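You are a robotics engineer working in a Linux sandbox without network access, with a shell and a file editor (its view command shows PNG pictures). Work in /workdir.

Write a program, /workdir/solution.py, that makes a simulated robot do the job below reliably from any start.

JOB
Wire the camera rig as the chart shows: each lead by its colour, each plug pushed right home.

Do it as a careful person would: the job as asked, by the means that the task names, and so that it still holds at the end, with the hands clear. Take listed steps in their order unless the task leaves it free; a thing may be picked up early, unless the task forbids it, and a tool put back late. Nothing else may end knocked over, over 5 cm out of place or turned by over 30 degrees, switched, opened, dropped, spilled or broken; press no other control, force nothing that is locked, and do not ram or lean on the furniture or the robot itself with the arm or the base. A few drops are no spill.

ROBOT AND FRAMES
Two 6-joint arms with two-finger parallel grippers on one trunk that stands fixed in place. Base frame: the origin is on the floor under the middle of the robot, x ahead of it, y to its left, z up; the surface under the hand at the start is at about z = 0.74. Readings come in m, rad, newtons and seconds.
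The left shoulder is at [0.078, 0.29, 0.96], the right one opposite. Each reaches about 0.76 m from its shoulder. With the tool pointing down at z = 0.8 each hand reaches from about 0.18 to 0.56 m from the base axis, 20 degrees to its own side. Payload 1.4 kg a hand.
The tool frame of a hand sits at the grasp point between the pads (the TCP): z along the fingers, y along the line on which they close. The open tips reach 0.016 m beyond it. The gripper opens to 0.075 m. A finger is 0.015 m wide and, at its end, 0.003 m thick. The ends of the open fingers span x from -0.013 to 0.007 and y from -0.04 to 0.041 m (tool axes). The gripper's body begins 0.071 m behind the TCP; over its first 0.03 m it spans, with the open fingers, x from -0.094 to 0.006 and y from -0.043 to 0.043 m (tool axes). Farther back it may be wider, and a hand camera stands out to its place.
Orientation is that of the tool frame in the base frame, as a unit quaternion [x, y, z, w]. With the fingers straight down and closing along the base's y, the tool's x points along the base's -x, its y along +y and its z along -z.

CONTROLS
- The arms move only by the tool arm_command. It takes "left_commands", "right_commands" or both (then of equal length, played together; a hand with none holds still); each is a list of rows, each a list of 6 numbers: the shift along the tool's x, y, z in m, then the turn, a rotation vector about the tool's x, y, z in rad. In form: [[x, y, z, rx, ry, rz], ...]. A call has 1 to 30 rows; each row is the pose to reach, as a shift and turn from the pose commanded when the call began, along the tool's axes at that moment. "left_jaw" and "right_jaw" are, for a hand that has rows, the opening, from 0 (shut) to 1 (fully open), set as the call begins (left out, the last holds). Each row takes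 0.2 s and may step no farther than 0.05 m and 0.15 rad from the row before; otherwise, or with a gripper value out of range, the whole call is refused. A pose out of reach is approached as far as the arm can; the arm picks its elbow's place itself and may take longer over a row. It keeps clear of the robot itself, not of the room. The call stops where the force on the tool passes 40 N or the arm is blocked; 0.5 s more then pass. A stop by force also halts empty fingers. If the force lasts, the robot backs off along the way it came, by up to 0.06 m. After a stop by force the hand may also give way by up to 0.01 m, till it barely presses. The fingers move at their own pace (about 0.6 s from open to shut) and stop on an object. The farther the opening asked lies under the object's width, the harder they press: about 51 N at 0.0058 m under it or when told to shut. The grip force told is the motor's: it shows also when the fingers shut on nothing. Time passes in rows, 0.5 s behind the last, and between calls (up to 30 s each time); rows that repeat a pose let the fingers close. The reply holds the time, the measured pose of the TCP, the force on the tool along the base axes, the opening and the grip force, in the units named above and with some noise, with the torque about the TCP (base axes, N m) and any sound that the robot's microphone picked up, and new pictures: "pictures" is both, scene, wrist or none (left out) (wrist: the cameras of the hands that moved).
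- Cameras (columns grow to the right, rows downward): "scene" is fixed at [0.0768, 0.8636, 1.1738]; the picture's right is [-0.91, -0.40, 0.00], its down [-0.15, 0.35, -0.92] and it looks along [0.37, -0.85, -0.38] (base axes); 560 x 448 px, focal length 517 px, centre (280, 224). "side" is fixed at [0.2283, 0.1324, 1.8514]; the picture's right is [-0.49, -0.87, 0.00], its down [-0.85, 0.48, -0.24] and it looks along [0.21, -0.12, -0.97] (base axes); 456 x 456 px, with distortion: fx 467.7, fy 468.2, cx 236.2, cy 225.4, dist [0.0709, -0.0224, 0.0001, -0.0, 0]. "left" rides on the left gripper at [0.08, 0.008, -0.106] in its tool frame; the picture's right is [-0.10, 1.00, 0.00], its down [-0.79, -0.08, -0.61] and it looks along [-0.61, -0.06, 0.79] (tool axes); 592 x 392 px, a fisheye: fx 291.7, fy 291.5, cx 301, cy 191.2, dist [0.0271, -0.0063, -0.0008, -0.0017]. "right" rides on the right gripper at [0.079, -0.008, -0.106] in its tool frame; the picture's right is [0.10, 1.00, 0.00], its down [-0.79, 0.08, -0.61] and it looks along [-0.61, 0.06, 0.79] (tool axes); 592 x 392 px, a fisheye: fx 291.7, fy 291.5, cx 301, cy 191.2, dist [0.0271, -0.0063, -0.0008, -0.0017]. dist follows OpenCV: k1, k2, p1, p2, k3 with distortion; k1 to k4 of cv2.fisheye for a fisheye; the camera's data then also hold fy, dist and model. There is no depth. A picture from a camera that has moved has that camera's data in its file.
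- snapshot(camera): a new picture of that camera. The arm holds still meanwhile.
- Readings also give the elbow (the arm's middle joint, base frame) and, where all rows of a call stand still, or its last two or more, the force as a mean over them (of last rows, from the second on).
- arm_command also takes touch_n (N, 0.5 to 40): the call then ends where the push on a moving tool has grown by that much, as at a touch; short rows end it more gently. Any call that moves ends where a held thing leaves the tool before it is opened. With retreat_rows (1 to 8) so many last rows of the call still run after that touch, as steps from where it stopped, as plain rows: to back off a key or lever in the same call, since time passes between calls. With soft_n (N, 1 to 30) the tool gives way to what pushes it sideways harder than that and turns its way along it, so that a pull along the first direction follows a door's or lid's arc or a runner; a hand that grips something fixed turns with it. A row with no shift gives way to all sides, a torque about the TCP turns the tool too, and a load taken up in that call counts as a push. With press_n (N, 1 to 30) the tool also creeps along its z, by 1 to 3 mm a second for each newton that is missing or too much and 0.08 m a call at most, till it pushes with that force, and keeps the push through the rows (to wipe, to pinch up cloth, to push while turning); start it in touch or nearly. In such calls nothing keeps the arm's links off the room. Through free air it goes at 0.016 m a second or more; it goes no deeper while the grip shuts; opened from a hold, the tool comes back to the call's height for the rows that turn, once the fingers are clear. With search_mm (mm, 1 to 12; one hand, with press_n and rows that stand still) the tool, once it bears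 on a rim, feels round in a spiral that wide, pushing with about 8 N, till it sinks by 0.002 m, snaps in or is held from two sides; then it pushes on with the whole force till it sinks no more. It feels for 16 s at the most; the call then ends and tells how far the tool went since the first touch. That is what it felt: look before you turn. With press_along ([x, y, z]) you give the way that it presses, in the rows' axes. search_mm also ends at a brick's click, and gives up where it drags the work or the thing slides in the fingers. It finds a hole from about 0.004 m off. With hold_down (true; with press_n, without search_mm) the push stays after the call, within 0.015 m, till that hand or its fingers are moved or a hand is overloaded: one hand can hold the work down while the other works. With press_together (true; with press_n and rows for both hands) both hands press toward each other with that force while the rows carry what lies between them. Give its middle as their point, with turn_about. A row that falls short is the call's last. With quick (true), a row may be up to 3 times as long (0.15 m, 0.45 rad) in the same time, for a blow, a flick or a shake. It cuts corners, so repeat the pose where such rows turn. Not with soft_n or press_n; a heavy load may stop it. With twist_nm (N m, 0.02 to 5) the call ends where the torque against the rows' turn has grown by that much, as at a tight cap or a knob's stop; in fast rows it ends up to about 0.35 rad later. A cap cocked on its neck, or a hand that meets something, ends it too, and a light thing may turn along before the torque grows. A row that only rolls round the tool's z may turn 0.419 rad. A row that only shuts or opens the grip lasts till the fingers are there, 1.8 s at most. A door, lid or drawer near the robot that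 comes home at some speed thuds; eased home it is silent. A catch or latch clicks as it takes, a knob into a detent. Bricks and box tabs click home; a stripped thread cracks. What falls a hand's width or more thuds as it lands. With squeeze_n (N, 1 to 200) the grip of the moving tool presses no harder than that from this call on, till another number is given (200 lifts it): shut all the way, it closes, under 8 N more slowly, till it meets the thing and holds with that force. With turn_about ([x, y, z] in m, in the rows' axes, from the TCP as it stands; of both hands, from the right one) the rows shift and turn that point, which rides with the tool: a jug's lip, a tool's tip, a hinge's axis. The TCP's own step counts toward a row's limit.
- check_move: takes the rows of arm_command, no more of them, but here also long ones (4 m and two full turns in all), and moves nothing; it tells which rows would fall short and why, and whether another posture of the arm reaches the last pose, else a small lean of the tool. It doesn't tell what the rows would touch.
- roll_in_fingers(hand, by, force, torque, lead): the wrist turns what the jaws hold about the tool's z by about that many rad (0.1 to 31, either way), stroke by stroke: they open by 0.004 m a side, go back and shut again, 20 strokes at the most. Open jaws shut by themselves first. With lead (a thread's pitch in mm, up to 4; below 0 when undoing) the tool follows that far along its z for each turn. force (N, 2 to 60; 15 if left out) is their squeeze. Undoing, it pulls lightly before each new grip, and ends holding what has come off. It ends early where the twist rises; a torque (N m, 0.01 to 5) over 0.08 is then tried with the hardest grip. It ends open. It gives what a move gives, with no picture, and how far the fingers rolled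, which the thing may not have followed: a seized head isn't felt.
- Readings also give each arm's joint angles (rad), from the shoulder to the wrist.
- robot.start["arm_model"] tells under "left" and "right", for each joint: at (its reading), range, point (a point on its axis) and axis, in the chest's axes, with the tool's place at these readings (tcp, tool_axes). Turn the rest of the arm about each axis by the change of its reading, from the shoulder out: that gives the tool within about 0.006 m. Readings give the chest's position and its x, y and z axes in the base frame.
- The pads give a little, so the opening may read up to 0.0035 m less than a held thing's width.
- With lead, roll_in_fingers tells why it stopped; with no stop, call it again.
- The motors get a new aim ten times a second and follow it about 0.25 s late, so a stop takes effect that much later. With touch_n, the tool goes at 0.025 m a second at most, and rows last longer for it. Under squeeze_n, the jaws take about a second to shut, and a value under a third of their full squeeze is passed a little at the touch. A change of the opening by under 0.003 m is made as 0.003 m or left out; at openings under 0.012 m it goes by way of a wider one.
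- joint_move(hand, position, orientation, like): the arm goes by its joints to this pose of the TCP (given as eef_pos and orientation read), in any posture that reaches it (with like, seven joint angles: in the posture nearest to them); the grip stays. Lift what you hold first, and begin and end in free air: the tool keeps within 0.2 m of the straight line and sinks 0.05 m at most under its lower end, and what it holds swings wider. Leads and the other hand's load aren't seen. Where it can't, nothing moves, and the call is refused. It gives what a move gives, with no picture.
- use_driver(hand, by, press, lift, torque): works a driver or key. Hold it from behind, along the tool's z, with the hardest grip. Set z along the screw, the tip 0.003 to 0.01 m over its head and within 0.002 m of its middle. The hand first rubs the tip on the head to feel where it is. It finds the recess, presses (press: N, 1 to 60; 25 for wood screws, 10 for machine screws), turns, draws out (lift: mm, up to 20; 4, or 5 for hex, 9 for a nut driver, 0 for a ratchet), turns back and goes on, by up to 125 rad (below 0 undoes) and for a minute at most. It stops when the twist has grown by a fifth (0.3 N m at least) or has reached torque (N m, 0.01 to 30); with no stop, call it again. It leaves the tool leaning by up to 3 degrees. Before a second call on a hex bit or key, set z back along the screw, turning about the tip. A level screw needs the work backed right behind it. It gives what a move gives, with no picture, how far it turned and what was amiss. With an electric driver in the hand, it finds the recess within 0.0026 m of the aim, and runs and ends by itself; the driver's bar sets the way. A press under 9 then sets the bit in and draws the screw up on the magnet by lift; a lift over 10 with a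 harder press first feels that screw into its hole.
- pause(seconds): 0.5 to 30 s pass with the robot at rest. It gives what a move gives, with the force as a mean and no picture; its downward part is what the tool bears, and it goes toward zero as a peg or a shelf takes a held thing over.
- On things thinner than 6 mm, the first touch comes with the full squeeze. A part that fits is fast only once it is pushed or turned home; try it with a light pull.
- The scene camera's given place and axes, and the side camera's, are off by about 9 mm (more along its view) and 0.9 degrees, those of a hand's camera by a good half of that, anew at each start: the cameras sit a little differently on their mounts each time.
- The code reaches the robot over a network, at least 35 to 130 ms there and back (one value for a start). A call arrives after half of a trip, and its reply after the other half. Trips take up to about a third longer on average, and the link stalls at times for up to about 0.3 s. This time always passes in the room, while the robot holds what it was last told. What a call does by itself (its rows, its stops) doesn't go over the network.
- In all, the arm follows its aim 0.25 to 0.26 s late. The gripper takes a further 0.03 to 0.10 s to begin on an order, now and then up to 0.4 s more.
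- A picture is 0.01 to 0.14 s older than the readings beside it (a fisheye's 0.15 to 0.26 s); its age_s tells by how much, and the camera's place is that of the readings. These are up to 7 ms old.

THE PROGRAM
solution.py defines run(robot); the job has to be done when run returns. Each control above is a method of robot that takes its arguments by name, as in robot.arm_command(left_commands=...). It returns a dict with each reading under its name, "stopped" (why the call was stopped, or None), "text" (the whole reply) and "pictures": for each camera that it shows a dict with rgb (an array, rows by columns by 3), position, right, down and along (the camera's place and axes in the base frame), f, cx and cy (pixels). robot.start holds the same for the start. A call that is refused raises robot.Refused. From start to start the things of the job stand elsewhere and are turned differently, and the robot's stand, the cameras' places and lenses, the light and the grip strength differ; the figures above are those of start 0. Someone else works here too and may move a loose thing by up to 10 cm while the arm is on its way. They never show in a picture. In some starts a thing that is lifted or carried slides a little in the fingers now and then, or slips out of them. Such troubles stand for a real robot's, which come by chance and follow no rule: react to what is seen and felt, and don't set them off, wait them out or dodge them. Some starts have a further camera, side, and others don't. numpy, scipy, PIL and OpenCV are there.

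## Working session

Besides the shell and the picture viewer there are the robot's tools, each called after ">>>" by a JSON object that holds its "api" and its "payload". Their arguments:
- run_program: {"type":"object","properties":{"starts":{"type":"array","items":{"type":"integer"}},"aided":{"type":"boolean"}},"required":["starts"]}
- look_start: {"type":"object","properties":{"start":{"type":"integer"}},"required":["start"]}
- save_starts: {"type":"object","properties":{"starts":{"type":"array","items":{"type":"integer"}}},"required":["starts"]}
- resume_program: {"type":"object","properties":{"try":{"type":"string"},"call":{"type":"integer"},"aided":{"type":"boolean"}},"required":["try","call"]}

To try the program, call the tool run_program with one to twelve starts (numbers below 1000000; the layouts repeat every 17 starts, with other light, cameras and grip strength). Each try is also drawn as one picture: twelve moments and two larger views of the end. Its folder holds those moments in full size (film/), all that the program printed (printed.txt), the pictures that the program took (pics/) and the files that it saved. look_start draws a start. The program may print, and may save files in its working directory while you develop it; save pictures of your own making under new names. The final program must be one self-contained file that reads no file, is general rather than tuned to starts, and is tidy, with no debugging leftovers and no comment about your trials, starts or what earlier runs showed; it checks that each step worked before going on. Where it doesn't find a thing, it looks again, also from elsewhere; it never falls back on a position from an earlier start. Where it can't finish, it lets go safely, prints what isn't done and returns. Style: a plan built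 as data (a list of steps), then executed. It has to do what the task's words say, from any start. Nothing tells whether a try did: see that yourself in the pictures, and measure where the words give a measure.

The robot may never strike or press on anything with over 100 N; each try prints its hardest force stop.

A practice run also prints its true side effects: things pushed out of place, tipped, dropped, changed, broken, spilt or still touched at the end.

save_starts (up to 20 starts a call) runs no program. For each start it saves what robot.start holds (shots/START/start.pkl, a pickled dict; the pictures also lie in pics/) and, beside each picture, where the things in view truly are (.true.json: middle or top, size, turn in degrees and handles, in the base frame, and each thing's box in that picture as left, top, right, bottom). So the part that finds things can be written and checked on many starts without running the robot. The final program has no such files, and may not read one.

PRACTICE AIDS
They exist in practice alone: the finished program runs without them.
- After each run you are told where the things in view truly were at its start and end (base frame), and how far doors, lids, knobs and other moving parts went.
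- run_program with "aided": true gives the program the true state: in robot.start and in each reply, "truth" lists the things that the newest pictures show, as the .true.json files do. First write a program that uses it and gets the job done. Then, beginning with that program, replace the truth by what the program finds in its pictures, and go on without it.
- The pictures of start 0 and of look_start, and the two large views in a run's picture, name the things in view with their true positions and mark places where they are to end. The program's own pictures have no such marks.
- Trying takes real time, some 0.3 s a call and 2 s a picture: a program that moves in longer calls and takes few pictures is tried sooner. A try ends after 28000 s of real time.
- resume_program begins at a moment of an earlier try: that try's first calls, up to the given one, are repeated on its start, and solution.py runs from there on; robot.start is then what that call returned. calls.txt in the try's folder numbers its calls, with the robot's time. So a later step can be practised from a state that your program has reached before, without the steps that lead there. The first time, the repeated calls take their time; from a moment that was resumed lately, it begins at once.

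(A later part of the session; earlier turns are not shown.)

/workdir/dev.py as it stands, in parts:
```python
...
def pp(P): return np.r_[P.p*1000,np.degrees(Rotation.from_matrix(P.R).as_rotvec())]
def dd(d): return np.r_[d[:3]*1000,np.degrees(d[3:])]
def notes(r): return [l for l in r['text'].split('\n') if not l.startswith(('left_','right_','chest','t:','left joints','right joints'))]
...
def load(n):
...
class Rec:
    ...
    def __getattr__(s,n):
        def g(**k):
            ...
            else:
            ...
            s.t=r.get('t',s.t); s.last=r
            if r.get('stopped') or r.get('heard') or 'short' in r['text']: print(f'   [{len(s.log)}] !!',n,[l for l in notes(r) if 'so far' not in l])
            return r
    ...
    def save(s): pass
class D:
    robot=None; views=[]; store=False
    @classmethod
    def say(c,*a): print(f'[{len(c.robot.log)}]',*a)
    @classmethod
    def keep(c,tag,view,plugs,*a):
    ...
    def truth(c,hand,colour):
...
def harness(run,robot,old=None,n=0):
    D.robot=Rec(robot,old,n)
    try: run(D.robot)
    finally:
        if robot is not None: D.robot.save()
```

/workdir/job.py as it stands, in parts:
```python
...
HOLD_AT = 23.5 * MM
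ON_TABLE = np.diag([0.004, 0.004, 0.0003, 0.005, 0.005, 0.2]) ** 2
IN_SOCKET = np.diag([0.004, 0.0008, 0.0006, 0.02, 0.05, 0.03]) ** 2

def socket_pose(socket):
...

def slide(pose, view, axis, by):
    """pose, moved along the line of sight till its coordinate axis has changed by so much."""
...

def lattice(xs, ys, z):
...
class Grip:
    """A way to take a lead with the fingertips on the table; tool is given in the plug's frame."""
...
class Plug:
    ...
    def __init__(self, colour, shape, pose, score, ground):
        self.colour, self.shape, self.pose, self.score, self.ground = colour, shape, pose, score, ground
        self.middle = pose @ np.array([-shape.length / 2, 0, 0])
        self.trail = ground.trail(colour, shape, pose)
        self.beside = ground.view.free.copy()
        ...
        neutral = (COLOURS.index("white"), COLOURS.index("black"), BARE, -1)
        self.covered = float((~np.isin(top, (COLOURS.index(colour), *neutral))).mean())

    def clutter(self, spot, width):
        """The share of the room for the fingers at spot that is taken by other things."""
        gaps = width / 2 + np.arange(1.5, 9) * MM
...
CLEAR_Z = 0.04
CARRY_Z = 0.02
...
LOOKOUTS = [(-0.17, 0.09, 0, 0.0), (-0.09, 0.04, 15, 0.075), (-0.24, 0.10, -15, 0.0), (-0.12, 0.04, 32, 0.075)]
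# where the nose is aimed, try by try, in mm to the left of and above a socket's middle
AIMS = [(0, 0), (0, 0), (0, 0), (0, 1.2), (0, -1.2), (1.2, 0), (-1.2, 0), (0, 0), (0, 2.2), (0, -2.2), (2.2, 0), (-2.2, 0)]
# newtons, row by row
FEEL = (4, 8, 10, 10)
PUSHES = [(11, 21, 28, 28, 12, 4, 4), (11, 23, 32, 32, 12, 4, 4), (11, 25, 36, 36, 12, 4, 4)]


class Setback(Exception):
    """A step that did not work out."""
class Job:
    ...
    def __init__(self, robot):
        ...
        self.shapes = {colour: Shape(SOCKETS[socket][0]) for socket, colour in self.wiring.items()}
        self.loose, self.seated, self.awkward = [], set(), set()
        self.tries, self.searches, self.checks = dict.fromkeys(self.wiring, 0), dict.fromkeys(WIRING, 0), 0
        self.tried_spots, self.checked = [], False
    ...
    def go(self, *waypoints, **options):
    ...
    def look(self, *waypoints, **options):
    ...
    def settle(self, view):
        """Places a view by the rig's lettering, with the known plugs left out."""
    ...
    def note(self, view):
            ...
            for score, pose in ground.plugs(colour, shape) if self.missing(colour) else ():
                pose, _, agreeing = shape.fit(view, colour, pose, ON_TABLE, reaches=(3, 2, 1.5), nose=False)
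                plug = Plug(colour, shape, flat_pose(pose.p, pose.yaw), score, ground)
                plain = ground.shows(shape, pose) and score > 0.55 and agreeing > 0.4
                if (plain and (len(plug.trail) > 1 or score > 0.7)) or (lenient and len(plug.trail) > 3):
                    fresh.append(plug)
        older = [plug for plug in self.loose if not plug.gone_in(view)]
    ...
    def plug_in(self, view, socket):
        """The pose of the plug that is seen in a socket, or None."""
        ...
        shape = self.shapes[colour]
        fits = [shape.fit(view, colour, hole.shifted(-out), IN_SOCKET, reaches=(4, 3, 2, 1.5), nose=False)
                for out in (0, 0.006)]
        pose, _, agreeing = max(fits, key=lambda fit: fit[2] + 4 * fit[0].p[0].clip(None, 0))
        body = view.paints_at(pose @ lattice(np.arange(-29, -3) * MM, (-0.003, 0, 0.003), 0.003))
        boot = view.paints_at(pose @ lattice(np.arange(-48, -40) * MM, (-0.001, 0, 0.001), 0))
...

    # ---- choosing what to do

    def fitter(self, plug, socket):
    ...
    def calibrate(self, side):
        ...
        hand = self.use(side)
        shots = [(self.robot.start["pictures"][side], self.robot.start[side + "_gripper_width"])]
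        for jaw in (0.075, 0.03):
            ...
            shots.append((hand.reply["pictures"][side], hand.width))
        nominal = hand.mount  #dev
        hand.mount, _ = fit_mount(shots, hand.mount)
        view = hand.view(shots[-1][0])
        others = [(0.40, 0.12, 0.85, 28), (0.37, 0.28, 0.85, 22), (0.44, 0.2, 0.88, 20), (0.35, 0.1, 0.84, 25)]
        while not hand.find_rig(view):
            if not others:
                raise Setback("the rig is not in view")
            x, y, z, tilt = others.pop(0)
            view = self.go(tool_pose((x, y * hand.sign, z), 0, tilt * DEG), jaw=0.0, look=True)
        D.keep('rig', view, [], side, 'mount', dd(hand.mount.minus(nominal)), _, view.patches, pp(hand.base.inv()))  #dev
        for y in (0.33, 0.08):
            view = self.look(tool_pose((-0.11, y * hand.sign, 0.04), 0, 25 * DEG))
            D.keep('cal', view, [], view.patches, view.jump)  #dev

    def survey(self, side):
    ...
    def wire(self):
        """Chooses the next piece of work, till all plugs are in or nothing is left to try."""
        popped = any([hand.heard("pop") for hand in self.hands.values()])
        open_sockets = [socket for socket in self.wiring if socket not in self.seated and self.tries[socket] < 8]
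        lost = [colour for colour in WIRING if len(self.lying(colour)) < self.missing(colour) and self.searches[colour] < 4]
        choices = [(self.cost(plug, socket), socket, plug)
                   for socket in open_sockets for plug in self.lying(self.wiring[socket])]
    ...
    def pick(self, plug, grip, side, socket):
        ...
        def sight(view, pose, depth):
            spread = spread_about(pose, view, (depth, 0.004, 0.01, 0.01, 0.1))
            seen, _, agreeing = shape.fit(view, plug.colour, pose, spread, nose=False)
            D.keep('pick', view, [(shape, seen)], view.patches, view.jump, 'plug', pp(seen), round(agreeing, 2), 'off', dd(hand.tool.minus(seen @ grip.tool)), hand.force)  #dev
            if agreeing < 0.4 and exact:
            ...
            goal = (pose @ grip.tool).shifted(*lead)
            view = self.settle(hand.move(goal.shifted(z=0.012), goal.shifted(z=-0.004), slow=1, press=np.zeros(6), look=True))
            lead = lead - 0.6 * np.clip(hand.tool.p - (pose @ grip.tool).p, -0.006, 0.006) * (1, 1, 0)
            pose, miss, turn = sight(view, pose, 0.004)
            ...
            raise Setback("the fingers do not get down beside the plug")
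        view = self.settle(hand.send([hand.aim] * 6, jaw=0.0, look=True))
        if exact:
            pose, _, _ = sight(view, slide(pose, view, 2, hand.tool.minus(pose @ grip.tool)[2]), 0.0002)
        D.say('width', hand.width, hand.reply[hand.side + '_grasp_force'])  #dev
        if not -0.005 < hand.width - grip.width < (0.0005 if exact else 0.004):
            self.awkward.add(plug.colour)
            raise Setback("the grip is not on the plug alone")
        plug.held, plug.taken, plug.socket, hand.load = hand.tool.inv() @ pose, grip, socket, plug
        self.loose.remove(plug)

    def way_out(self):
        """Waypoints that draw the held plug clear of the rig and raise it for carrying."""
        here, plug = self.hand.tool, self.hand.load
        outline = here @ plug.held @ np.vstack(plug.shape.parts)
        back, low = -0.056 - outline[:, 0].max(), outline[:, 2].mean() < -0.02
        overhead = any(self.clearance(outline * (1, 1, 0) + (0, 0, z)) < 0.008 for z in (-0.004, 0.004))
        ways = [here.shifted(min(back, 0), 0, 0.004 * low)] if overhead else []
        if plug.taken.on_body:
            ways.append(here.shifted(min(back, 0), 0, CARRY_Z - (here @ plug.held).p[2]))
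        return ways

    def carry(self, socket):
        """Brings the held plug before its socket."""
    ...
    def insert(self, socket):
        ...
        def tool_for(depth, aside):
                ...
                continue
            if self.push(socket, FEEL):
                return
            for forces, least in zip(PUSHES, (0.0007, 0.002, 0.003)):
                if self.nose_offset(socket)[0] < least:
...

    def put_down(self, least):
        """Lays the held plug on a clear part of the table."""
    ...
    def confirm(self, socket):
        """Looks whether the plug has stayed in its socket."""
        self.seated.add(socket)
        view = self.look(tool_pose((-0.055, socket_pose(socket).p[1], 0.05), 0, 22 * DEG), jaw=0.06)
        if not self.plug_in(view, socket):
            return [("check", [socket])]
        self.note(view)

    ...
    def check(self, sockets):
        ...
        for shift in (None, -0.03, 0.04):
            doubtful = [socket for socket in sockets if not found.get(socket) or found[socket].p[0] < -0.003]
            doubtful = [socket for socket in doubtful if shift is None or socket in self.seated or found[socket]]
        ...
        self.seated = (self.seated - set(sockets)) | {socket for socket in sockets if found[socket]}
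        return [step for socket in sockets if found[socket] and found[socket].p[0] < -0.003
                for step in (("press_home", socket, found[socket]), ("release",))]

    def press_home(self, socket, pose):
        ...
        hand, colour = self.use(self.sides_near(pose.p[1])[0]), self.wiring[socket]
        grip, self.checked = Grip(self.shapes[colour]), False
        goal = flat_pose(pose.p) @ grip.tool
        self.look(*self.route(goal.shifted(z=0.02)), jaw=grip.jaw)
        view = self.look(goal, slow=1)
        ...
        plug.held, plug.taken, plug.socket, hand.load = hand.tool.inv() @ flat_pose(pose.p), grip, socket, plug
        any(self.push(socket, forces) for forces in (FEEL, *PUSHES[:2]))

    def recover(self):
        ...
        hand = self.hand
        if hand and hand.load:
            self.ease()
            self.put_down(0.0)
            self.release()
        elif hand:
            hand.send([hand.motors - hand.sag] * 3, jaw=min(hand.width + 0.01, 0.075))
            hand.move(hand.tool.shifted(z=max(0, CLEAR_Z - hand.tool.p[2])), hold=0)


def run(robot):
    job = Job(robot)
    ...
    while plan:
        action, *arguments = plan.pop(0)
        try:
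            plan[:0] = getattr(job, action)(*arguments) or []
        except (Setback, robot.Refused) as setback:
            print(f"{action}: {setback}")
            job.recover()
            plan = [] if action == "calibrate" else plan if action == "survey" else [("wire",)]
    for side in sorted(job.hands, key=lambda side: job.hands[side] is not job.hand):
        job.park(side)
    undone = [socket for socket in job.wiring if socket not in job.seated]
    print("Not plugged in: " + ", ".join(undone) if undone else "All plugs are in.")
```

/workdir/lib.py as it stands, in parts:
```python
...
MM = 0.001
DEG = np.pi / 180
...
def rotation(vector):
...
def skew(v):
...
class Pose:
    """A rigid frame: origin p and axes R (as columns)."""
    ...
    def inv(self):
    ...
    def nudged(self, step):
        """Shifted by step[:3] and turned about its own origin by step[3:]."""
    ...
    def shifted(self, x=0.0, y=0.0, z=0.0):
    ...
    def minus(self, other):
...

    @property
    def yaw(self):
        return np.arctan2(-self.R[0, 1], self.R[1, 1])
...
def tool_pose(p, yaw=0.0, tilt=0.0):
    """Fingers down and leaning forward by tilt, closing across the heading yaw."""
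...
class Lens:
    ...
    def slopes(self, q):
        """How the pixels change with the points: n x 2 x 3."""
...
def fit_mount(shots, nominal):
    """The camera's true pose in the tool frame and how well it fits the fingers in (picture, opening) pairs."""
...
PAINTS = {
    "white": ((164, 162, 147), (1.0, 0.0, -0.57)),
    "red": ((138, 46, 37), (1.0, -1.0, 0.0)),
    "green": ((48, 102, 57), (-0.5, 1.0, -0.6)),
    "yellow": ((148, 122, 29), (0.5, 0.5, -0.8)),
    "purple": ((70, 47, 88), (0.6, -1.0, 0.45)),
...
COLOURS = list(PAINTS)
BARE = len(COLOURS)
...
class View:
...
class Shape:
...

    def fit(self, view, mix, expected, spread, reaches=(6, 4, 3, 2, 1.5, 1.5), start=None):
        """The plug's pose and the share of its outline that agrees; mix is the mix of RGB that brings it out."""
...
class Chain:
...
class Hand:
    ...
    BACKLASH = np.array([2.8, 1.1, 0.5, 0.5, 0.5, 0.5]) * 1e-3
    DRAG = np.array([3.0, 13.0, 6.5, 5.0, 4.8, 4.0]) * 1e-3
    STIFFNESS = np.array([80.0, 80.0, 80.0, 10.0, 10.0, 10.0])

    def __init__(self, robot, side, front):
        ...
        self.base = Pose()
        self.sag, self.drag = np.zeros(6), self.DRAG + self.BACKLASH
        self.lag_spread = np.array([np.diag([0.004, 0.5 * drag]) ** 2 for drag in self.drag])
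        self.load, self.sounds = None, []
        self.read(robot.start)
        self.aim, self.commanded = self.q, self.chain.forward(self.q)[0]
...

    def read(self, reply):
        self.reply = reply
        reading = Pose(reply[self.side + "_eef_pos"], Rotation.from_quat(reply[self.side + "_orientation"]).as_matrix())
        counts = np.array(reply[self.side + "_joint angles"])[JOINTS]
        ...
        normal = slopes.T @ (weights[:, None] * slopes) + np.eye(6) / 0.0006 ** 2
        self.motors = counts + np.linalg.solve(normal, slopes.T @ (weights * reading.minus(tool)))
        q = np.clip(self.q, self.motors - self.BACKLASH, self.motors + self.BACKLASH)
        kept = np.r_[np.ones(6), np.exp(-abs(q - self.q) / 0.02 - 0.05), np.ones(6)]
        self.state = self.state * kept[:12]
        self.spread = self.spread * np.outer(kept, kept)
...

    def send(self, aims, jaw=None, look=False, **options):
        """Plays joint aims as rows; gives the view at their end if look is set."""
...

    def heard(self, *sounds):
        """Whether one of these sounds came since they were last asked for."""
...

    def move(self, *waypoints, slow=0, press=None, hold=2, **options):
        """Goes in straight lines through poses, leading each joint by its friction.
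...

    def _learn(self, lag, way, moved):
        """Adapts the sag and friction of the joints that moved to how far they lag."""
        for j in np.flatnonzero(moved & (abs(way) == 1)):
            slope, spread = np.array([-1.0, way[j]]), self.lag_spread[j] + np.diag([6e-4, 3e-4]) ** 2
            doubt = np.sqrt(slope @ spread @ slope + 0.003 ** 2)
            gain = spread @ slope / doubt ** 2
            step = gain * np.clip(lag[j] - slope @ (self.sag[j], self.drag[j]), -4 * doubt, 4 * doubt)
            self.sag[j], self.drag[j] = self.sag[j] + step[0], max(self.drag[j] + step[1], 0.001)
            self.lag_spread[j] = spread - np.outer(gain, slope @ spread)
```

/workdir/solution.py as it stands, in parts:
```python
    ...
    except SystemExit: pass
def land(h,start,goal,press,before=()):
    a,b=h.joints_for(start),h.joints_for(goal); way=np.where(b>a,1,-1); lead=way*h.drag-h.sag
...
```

```bash
cd /workdir && python - <<'E'
s=open('lib.py').read()
def rep(a,b):
    global s
    assert s.count(a)==1,(s.count(a),a)
    s=s.replace(a,b)
rep('''    DRAG = np.array([3.0, 13.0, 6.5, 5.0, 4.8, 4.0]) * 1e-3
''','''    FRICTION = np.array([2.8, 13.0, 4.8, 5.0, 5.6, 3.5]) * 1e-3
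''')
rep('''        self.sag, self.drag = np.zeros(6), self.DRAG + self.BACKLASH
        self.lag_spread = np.array([np.diag([0.004, 0.5 * drag]) ** 2 for drag in self.drag])
        self.load, self.sounds = None, []
''','''        self.sag, self.drag = np.zeros(6), self.FRICTION + self.BACKLASH
        self.lag_spread = np.array([np.diag([0.25 * drag, 0.3 * drag]) ** 2 for drag in self.drag])
        self.load, self.sounds, self.stopped, self.adrift = None, [], None, False
''')
rep('''    def read(self, reply):
        self.reply = reply
''','''    def read(self, reply, aims=()):
        """Takes in the readings of a reply; aims tell the way that the motors went to get there."""
        self.reply = reply
''')
rep('''        self.motors = counts + np.linalg.solve(normal, slopes.T @ (weights * reading.minus(tool)))
        q = np.clip(self.q, self.motors - self.BACKLASH, self.motors + self.BACKLASH)
        kept = np.r_[np.ones(6), np.exp(-abs(q - self.q) / 0.02 - 0.05), np.ones(6)]
''','''        motors = counts + np.linalg.solve(normal, slopes.T @ (weights * reading.minus(tool)))
        q, self.motors = self._follow(aims, motors), motors
        kept = np.r_[np.ones(6), np.exp(-abs(q - self.q) / 0.02 - 0.05), np.ones(6)]
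''')
rep('''    @property
    def bias(self):''','''    def _follow(self, aims, motors):
        """Where the links have come to, as they trail the motors by the gears' backlash."""
        path, friction, q = [self.motors], self.drag - self.BACKLASH, self.q
        for aim in aims:
            path.append(np.clip(path[-1], aim + self.sag - friction, aim + self.sag + friction))
        travel = np.cumsum(abs(np.diff(path, axis=0, prepend=path[:1])), 0)
        for place in (*(path + (motors - path[-1]) * travel / (travel[-1] + 1e-9)), motors):
            q = np.clip(q, place - self.BACKLASH, place + self.BACKLASH)
        return q

    @property
    def bias(self):''')
a=s.index('    def send(self'); b=s.index('    def heard(')
s=s[:a]+'''    def send(self, aims, jaw=None, look=False, free=0, **options):
        """Plays joint aims as rows, the first free of them in free air; gives the view at their end if look is set."""
        rows, last = [], self.commanded
        longest = np.array([0.048, 0.145]) * (3 if options.get("quick") else 1)
        for k, aim in enumerate(aims):
            span = self.chain.forward(aim)[0].minus(last)
            n = max(1, int(np.ceil((np.linalg.norm(span.reshape(2, 3), axis=1) / longest).max())))
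            rows += [(last.nudged(span * (i + 1) / n), k) for i in range(n)]
            last = rows[-1][0]
        if jaw is not None:
            options[self.side + "_jaw"] = float(np.clip(jaw / 0.075, 0, 1))
        self.stopped = None
        while rows and not self.stopped:
            part, rows = rows[:30], rows[30:]
            options[self.side + "_commands"] = [(self.commanded.inv() @ pose).minus(Pose()).tolist() for pose, _ in part]
            reply = self.robot.arm_command(pictures="wrist" if look and not rows else "none", **options)
            self.aim, self.commanded, self.stopped = aims[part[-1][1]], part[-1][0], reply["stopped"]
            self.read(reply, [aims[k] for _, k in part if k < free and not self.stopped])
            self.sounds += re.findall(r"[a-z]+", str(reply.get("heard", "")))
        if self.stopped:
            self.aim, self.commanded, self.adrift = self.motors, self.chain.forward(self.motors)[0], True
        if look:
            pictures = (self.robot.snapshot(camera=self.side) if rows else reply)["pictures"]
            return self.view(pictures[self.side])

    def resync(self):
        """A stop leaves the commanded pose known only roughly; this sets it anew. The hand must be in free air."""
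        if self.adrift:
            self.adrift = False
            self.read(self.robot.joint_move(
                hand=self.side, position=self.commanded.p.tolist(), like=list(self.reply[self.side + "_joint angles"]),
                orientation=Rotation.from_matrix(self.commanded.R).as_quat().tolist()))

'''+s[b:]
a=s.index('    def move(self'); b=s.index('    def _learn(')
s=s[:a]+'''    def _lines(self, waypoints, slow=0):
        """Joint readings along straight lines through poses, leg by leg; the last legs, slow of them, go gently."""
        legs, last = [[self.q]], self.tool
        for i, pose in enumerate(waypoints):
            span, leg = pose.minus(last), legs[-1][-1:]
            stride = 0.005 if i >= len(waypoints) - slow else 0.035
            n = int(np.ceil(max(np.linalg.norm(span[:3]) / stride, np.linalg.norm(span[3:]) / 0.1, 1)))
            for k in range(1, n + 1):
                leg.append(self.joints_for(last.nudged(span * k / n), leg[-1]))
            legs.append(leg[1:])
            last = pose
        return legs

    def _play(self, path, press=None, hold=2, **options):
        """Goes through joint readings, leading each joint by its friction; press is a further lead at the end."""
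        aims, way = [], np.zeros(6)
        for before, q in zip(path, path[1:]):
            way = way if q is before else np.clip((q - before) / 5e-4, -1, 1)
            aims.append(q - self.sag + way * self.drag)
        ramp = [] if press is None else [aims[-1] + press * share for share in (0.5, 1)]
        return self.send(aims + ramp + (aims + ramp)[-1:] * hold, free=len(aims), **options), way

    def move(self, *waypoints, slow=0, press=None, **options):
        """Goes in straight lines through poses."""
        legs = self._lines(waypoints, slow)
        view, way = self._play(sum(legs, []), press, **options)
        if press is None and not self.adrift:
            self._learn(self.aim - self.q, way, abs(legs[-1][-1] - legs[-2][-1]) > 0.008)
        return view

    def land(self, *waypoints, press=None):
        """Takes a run at the last, short leg, so that the play of every joint is taken up the same way each time."""
        path = sum(self._lines(waypoints[:-2]), [])
        start, goal = (self.joints_for(pose, path[-1]) for pose in waypoints[-2:])
        way = np.where(goal > start, 1, -1)
        swing = start - way * np.maximum(abs(goal - start), 0.007)
        aims = [q - self.sag + np.sign(q - before) * self.drag for before, q in zip(path, path[1:])]
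        aims += [swing - self.sag - way * self.drag] * 2
        aims += [start + (goal - start) * share - self.sag + way * self.drag for share in (0, 0, 1 / 3, 2 / 3, 1)]
        return self._finish(aims, press, look=True)

'''+s[b:]
a=s.index('    def _play('); b=s.index('    def land(')
s=s[:a]+'''    def _led(self, path):
        """Aims that lead each joint by its friction along a path of readings."""
        return [q - self.sag + np.clip((q - before) / 5e-4, -1, 1) * self.drag for before, q in zip(path, path[1:])]

    def _play(self, aims, press=None, hold=2, **options):
        """Plays aims in free air and stays at the last; press is a further lead on the joints there."""
        rows = aims + ([] if press is None else [aims[-1] + press / 2, aims[-1] + press])
        return self.send(rows + rows[-1:] * hold, free=len(aims), **options)

    def move(self, *waypoints, slow=0, press=None, **options):
        """Goes in straight lines through poses."""
        legs = self._lines(waypoints, slow)
        path = sum(legs, [])
        view = self._play(self._led(path), press, **options)
        if press is None and not self.adrift:
            moved = (abs(path[-1] - legs[-2][-1]) > 0.008) & (abs(path[-1] - path[-2]) > 5e-4)
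            self._learn(self.aim - self.q, np.sign(path[-1] - path[-2]), moved)
        return view

'''+s[b:]
rep('''        aims = [q - self.sag + np.sign(q - before) * self.drag for before, q in zip(path, path[1:])]
        aims += [swing - self.sag - way * self.drag] * 2
''','''        aims = self._led(path) + [swing - self.sag - way * self.drag] * 2
''')
rep("return self._finish(aims, press, look=True)","return self._play(aims, press, look=True)")
rep("for j in np.flatnonzero(moved & (abs(way) == 1)):","for j in np.flatnonzero(moved):")
rep("self.lag_spread[j] + np.diag([6e-4, 3e-4]) ** 2","self.lag_spread[j] + np.diag([3e-4, 2e-4]) ** 2")
rep("-4 * doubt, 4 * doubt)","-2 * doubt, 2 * doubt)")
rep("max(self.drag[j] + step[1], 0.001)","max(self.drag[j] + step[1], self.BACKLASH[j] + 0.001)")
rep('''    def fit(self, view, mix, expected''','''    def fit(self, view, mix, expected''')
open('lib.py','w').write(s)

s=open('job.py').read()
rep('''def slide(pose, view, axis, by):''','''def spread_in_hand(pose, view, sizes):
    """A covariance for a held plug: sizes along, up and across the line of sight, and about its axes at the grip."""
    ray = (pose.p - view.camera.p) / np.linalg.norm(pose.p - view.camera.p)
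    up = np.cross(ray, pose.R[:, 1]) / np.linalg.norm(np.cross(ray, pose.R[:, 1]))
    root = np.zeros((6, 6))
    root[:3, :3] = np.c_[ray, up, np.cross(ray, up)] * sizes[:3] * MM
    root[3:, 3:] = pose.R * sizes[3:] * DEG
    root[:3, 3:] = -skew(HOLD_AT * pose.R[:, 0]) @ root[3:, 3:]
    return root @ root.T


def pinched(held):
    """The pose that the pads force on a plug which lay at held in the tool's frame."""
    ahead = held.R[:, 0] * (1, 0, 1) / np.hypot(held.R[0, 0], held.R[2, 0])
    return Pose(held.p * (1, 0, 1), np.c_[ahead, (0, 1, 0), np.cross(ahead, (0, 1, 0))])


def slide(pose, view, axis, by):''')
rep('''        self.colour, self.shape, self.pose, self.score, self.ground = colour, shape, pose, score, ground
''','''        self.colour, self.shape, self.pose, self.score, self.ground = colour, shape, pose, score, ground
        self.mix, self.lead = PAINTS[colour][1], np.zeros(2)
''')
rep('''        self.covered = float((~np.isin(top, (COLOURS.index(colour), *neutral))).mean())
''','''        self.covered = float((~np.isin(top, (COLOURS.index(colour), *neutral))).mean())
        around = ground.view.paints_at(pose @ lattice(np.arange(-40, 20, 3) * MM, (-0.025, -0.016, 0.016, 0.025), 0))
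        self.on_table = (around == BARE).sum() > 0.25 * (around >= 0).sum()
''')
rep('''# where the nose is aimed, try by try, in mm to the left of and above a socket's middle
AIMS = [(0, 0), (0, 0), (0, 0), (0, 1.2), (0, -1.2), (1.2, 0), (-1.2, 0), (0, 0), (0, 2.2), (0, -2.2), (2.2, 0), (-2.2, 0)]
# newtons, row by row
FEEL = (4, 8, 10, 10)
PUSHES = [(11, 21, 28, 28, 12, 4, 4), (11, 23, 32, 32, 12, 4, 4), (11, 25, 36, 36, 12, 4, 4)]
''','''# where the nose is aimed, try by try, in mm to the left of and above a socket's middle
AIMS = [(0, 0.4), (0, 0.4), (0, -0.8), (0, 1.6), (1.3, 0.4), (-1.3, 0.4), (0, -2), (0, 2.8)]
# newtons, row by row
FEEL = (4, 7.5, 7.5)
PUSHES = [(10, 20, 30, 25, 11, 3, 3), (11, 23, 33, 26, 12, 3, 3), (12, 25, 36, 26, 12, 3, 3)]
''')
rep('''        self.loose, self.seated, self.awkward = [], set(), set()
''','''        self.loose, self.seated, self.snapped, self.awkward = [], set(), set(), set()
''')
rep('''                pose, _, agreeing = shape.fit(view, colour, pose, ON_TABLE, reaches=(3, 2, 1.5), nose=False)
''','''                pose, agreeing = shape.fit(view, PAINTS[colour][1], pose, ON_TABLE, reaches=(3, 2, 1.5))
''')
rep('''                if (plain and (len(plug.trail) > 1 or score > 0.7)) or (lenient and len(plug.trail) > 3):
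''','''                if plug.on_table and (plain and (len(plug.trail) > 1 or score > 0.7) or lenient and len(plug.trail) > 3):
''')
rep('''        fits = [shape.fit(view, colour, hole.shifted(-out), IN_SOCKET, reaches=(4, 3, 2, 1.5), nose=False)
                for out in (0, 0.006)]
        pose, _, agreeing = max(fits, key=lambda fit: fit[2] + 4 * fit[0].p[0].clip(None, 0))
''','''        mix = BRIGHT if colour == "white" else PAINTS[colour][1]
        fits = [shape.fit(view, mix, hole.shifted(-out), IN_SOCKET, reaches=(4, 3, 2, 1.5)) for out in (0, 0.006)]
        pose, agreeing = max(fits, key=lambda fit: fit[1] + 4 * fit[0].p[0].clip(None, 0))
''')
rep('''IN_SOCKET = np.diag''','''BRIGHT = (1.0, 0.0, 0.0)
IN_SOCKET = np.diag''')
a=s.index('        shots = [(self.robot.start'); b=s.index('        others = [(0.40')
s=s[:a]+'''        nominal = hand.mount  #dev
        for x, y, tilt in ((0.38, 0.2, 20), (0.36, 0.3, 8), (0.33, 0.13, 28)):
            shots = []
            for jaw in (0.075, 0.052, 0.03):
                self.go(tool_pose((x, y * hand.sign, 0.86), 0, tilt * DEG), jaw=jaw, hold=4, look=True)
                shots.append((hand.reply["pictures"][side], hand.width))
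            mount, agreeing = fit_mount(shots, hand.mount)
            if agreeing > 0.7:
                break
        if agreeing < 0.5:
            raise Setback("the fingers are not to be made out")
        hand.mount = mount
        view = hand.view(shots[-1][0])
'''+s[b:]
rep("dd(hand.mount.minus(nominal)), _,","dd(hand.mount.minus(nominal)), round(agreeing, 2),")
rep('''        popped = any([hand.heard("pop") for hand in self.hands.values()])
''','''        popped = any([hand.heard("pop") for hand in self.hands.values()])
        if popped:
            self.snapped.clear()
''')
rep('''            seen, _, agreeing = shape.fit(view, plug.colour, pose, spread, nose=False)
''','''            seen, agreeing = shape.fit(view, plug.mix, pose, spread)
''')
rep('''            view = self.settle(hand.move(goal.shifted(z=0.012), goal.shifted(z=-0.004), slow=1, press=np.zeros(6), look=True))
''','''            view = self.look(goal.shifted(z=0.012), goal.shifted(z=-0.004), slow=1, press=np.zeros(6))
''')
a=s.index('        view = self.settle(hand.send([hand.aim] * 6, jaw=0.0, look=True))'); b=s.index('    def way_out(')
s=s[:a]+'''        view = self.settle(hand.send([hand.aim] * 6, jaw=0.0, look=True))
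        D.say('width', hand.width, hand.reply[hand.side + '_grasp_force'])  #dev
        if not -0.005 < hand.width - grip.width < (0.0005 if exact else 0.004):
            self.awkward.add(plug.colour)
            raise Setback("the grip is not on the plug alone")
        plug.held, plug.taken, plug.socket, hand.load = hand.tool.inv() @ pose, grip, socket, plug
        self.loose.remove(plug)
        if exact:
            self.measure_grip(view, slide(pose, view, 2, hand.tool.minus(pose @ grip.tool)[2]))

    def measure_grip(self, view, pose):
        """Finds how a plug that was just taken, and still lies on the table, sits in the fingers."""
        tool, plug = self.hand.tool, self.hand.load
        expected = tool @ pinched(tool.inv() @ pose)
        pose, agreeing = plug.shape.fit(view, plug.mix, expected, spread_in_hand(expected, view, (0.2, 2, 0.5, 0.6, 0.5, 1)))
        rear, _ = plug.shape.rear().fit(view, BRIGHT, pose, spread_in_hand(pose, view, (0.2, 1, 0.3, 0.3, 0.3, 0.3)), (3, 2, 1.5))
        plug.held, plug.rear = tool.inv() @ pose, pose.inv() @ rear
        D.keep('held', view, [(plug.shape, pose)], view.patches, dd(pose.minus(expected)), round(agreeing, 2), round(_, 2), 'nominal', pp(plug.grip.tool @ plug.held))  #dev
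        if agreeing < 0.45:
            raise Setback("the plug is not to be made out in the fingers")

'''+s[b:]
a=s.index('    def carry('); b=s.index('    def put_down(')
s=s[:a]+'''    def tool_for(self, socket, depth, aside):
        """The tool's pose at which the held plug's nose is so deep in a socket, and so far off its middle."""
        plug = self.hand.load
        return socket_pose(socket).shifted(depth - plug.shape.nose, *aside) @ plug.held.inv()

    def nose_offset(self, socket):
        plug = self.hand.load
        return self.hand.tool @ plug.held @ np.array([plug.shape.nose, 0, 0]) - socket_pose(socket).p

    def land(self, socket, waypoints, depth, aim, press=None):
        """Brings the nose straight to a point before a socket, and learns by how much to lead it next time."""
        plug = self.hand.load
        run_in = [self.tool_for(socket, depth - back, aim + plug.lead) for back in (0.004, 0)]
        view = self.hand.land(*waypoints, *run_in, press=press)
        if self.hand.stopped:
            raise Setback("the arm met something")
        lag = self.nose_offset(socket)[1:] - aim  #dev
        plug.lead = np.clip(plug.lead - 0.75 * (self.nose_offset(socket)[1:] - aim), -0.005, 0.005)
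        self.check_grip(self.settle(view))
        D.say('land', aim * 1e3, 'lag', lag * 1e3, 'lead', plug.lead * 1e3, 'nose', self.nose_offset(socket) * 1e3, self.hand.force)  #dev
        return view

    def carry(self, socket):
        """Brings the held plug before its socket."""
        way = [self.tool_for(socket, x, (0, z)) for x, z in ((-0.045, CARRY_Z), (-0.02, 0.012), (-0.018, 0))]
        self.land(socket, self.way_out() + way, -0.008, MM * np.array(AIMS[0]))

    def check_grip(self, view):
        """Looks whether the plug has slid in the fingers, and follows it if it has."""
        hand, plug = self.hand, self.hand.load
        if hand.width < plug.shape.width - 0.005:
            raise Setback("the plug slipped out")
        expected, nose = hand.tool @ plug.held, np.array([plug.shape.nose, 0, 0])
        if plug.colour == "white":
            # Only its rear shows against the pale devices: enough to notice a slip, but not to follow it.
            spread = spread_in_hand(expected, view, (0.2, 3, 0.3, 0.3, 0.3, 0.3))
            pose, agreeing = plug.shape.rear().fit(view, BRIGHT, expected @ plug.rear, spread)
            shift = np.linalg.norm(pose.p - (expected @ plug.rear).p)
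            D.keep('grip', view, [(plug.shape.rear(), pose)], view.patches, view.jump, 'rear', round(shift * 1e3, 1), round(agreeing, 2), hand.width, D.truth(hand, plug.colour))  #dev
            if agreeing < 0.35 or shift > 0.0009:
                raise Setback("the plug has shifted in the fingers")
            return
        spread = spread_in_hand(expected, view, (0.2, 1, 0.3, 0.5, 1.5, 0.7))
        pose, agreeing = plug.shape.fit(view, plug.mix, expected, spread, (3, 2, 1.5, 1.5))
        narrow = agreeing  #dev
        if agreeing < 0.75:
            spread, pivot = spread_in_hand(expected, view, (0.3, 4, 0.3, 0.5, 8, 0.7)), Pose((-HOLD_AT, 0, 0))
            starts = [expected @ pivot @ Pose((0, 0, z * MM), rotation((0, pitch * DEG, 0))) @ pivot.inv()
                      for z in (-5, -2.5, 0, 2.5, 5) for pitch in (-12, -6, 0, 6, 12)]
            fits = [plug.shape.fit(view, plug.mix, expected, spread, (4, 3, 2, 1.5), start) for start in starts]
            pose, agreeing = max([(pose, agreeing + 0.1)] + fits, key=lambda fit: fit[1])
        D.keep('grip', view, [(plug.shape, pose)], view.patches, view.jump, 'change', dd(pose.minus(expected)), round(narrow, 2), round(agreeing, 2), hand.width, D.truth(hand, plug.colour))  #dev
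        if np.linalg.norm(pose @ nose - expected @ nose) > 0.0004:
            plug.held = hand.tool.inv() @ pose
        off = (plug.held @ plug.grip.tool).minus(Pose())
        if agreeing < 0.5 or np.linalg.norm(off[:3]) > 0.011 or np.linalg.norm(off[3:]) > 10 * DEG:
            raise Setback("the plug has shifted in the fingers")

    def push(self, socket, forces):
        """Presses the held plug along its socket with one force after another; gives how deep the nose is then."""
        hand = self.hand
        newton, rest = hand.lead_for(np.array([1.0, 0, 0]), socket_pose(socket).p), hand.q - hand.sag
        view = self.settle(hand.send([rest + force * newton for force in forces], quick=True, look=True))
        D.keep('push', view, [(hand.load.shape, hand.tool @ hand.load.held)], max(forces), view.patches, view.jump, 'nose', self.nose_offset(socket) * 1e3, pp(hand.tool @ hand.load.held)[3:], hand.force, D.truth(hand, hand.load.colour), hand.sounds, str(hand.stopped)[11:16])  #dev
        return self.nose_offset(socket)[0]

    def drive(self, socket):
        """Pushes the entered plug, harder each time, till it is heard and seen to be home; tells whether it is."""
        hand, snapped = self.hand, False
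        for forces in PUSHES:
            short = hand.load.shape.nose - self.push(socket, forces)
            snapped |= hand.heard("snap", "click")
            if snapped and short < 0.002:
                self.snapped.add(socket)
                return True
            if short > hand.load.shape.nose - 0.0015:
                return False
        return short < (0.0035 if snapped else 0.0015)

    def ease(self):
        """Takes the strain off the arm."""
        hand = self.hand
        rest = hand.motors - hand.sag
        hand.send([hand.aim + (rest - hand.aim) * share for share in (0.5, 0.9, 0.9)])

    def insert(self, socket):
        """Sets the nose on the socket, feels whether it enters, and pushes it home."""
        hand, plug, aims = self.hand, self.hand.load, list(MM * np.array(AIMS))
        hand.heard("snap", "click")
        for landing in range(14):
            depth, *aside = self.nose_offset(socket)
            back = [self.tool_for(socket, -0.004, aside)] if depth > -0.003 else []
            view = self.land(socket, back, 0.001, aims[0], hand.lead_for(np.array([2.0, 0, 0]), socket_pose(socket).p))
            plug.held = hand.tool.inv() @ slide(hand.tool @ plug.held, view, 0, -self.nose_offset(socket)[0])
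            D.say('    miss', self.nose_offset(socket)[1:] * 1e3 - aims[0] * 1e3)  #dev
            if abs(self.nose_offset(socket)[1:] - aims[0]).max() > 0.001 + 0.0001 * landing:
                continue
            depth = self.push(socket, FEEL)
            if depth > 0.0007 and self.drive(socket):
                return
            self.ease()
            if depth > 0.0007 or hand.adrift:
                self.look(self.tool_for(socket, -0.03, self.nose_offset(socket)[1:]), slow=1, press=np.zeros(6))
                if self.nose_offset(socket)[0] > 0:
                    return
                hand.resync()
            aims.pop(0)
            if not aims:
                break
        raise Setback("the plug does not go in")

    def release(self):
        """Opens the fingers without strain and lifts them clear."""
        hand, plug = self.hand, self.hand.load
        self.ease()
        hand.load = None
        hand.send([hand.motors - hand.sag] * 3, jaw=plug.taken.width + 0.012)
        hand.move(hand.tool.shifted(-0.004, 0, 0.02), hand.tool.shifted(-0.01, 0, CLEAR_Z - hand.tool.p[2]), hold=0)
        hand.resync()

'''+s[b:]
rep('''        if not self.plug_in(view, socket):
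            return [("check", [socket])]
''','''        if not self.home(socket, self.plug_in(view, socket)):
            return [("check", [socket])]
''')
rep('''    # ---- choosing what to do
''','''    def home(self, socket, pose):
        """Whether a plug that is seen at pose is right in its socket."""
        return pose is not None and pose.p[0] > (-0.003 if socket in self.snapped else -0.0018)

    # ---- choosing what to do
''')
rep('''if not found.get(socket) or found[socket].p[0] < -0.003]''','''if not self.home(socket, found.get(socket))]''')
rep('''        return [step for socket in sockets if found[socket] and found[socket].p[0] < -0.003
                for step in (("press_home", socket, found[socket]), ("release",))]
''','''        self.snapped &= self.seated
        self.proud = (self.proud - set(sockets)) | {socket for socket in sockets
                                                    if found[socket] and not self.home(socket, found[socket])}
        return [step for socket in sockets if socket in self.proud and self.tries[socket] < 8
                for step in (("press_home", socket, found[socket]), ("release",), ("confirm", socket))]
''')
rep("self.loose, self.seated, self.snapped, self.awkward = [], set(), set(), set()","self.loose, self.awkward = [], set()\n        self.seated, self.snapped, self.proud = set(), set(), set()")
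rep('''        self.seated.add(socket)
        view =''','''        self.seated.add(socket)
        self.proud.discard(socket)
        view =''')
rep('''        grip, self.checked = Grip(self.shapes[colour]), False
''','''        grip, self.checked = Grip(self.shapes[colour]), False
        self.tries[socket] += 2
''')
rep('''        any(self.push(socket, forces) for forces in (FEEL, *PUSHES[:2]))
''','''        self.push(socket, FEEL)
        self.drive(socket)
''')
rep('''        if hand and hand.load:
            self.ease()
''','''        if hand and hand.load and hand.width > hand.load.taken.width - 0.005:
            self.ease()
''')
rep('''        elif hand:
            hand.send([hand.motors - hand.sag] * 3, jaw=min(hand.width + 0.01, 0.075))
            hand.move(hand.tool.shifted(z=max(0, CLEAR_Z - hand.tool.p[2])), hold=0)
''','''        elif hand:
            hand.load = None
            hand.send([hand.motors - hand.sag] * 3, jaw=min(hand.width + 0.01, 0.075))
            hand.move(hand.tool.shifted(z=max(0, CLEAR_Z - hand.tool.p[2])), hold=0)
            hand.resync()
''')
rep('''        action, *arguments = plan.pop(0)
''','''        action, *arguments = plan.pop(0)
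        if action == "wire" and len(robot.log) > D.cap: break  #dev
''')
rep('''            print(f"{action}: {setback}")
''','''            print(f"{action}: {setback}")
            D.say('SETBACK', action, setback)  #dev
''')
rep("if socket not in job.seated]\n    print(","if socket not in job.seated - job.proud]\n    print(")
open('job.py','w').write(s)

s=open('dev.py').read()
rep("print(f'   [{len(s.log)}] !!',n,[l for l in notes(r) if 'so far' not in l])","D.say('  !!',n,[l[:90] for l in notes(r) if 'so far' not in l])")
rep("robot=None; views=[]; store=False","robot=None; views=[]; store=False; out=None; cap=480")
rep("def say(c,*a): print(f'[{len(c.robot.log)}]',*a)","def say(c,*a): print(f'[{len(c.robot.log)}]',*a,file=c.out or sys.stdout,flush=True)")
rep('''    try: run(D.robot)
    finally:
        if robot is not None: D.robot.save()''','''    if robot is not None: D.out=open('out.txt','w')
    import io,contextlib
    buf=io.StringIO()
    try:
        with contextlib.redirect_stdout(buf if robot is not None else sys.stdout): run(D.robot)
    finally:
        if robot is not None:
            L=buf.getvalue().strip().split('\\n'); print(len(D.robot.log),'calls',len(L)-1,'setbacks;',L[-1])''')
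open('dev.py','w').write(s)
E
python build.py dev && python -m pyflakes solution.py 2>/dev/null; python -c "import solution"; grep -n "shape.fit\|\.fit(" job.py | wc -l
```

```text
8
```

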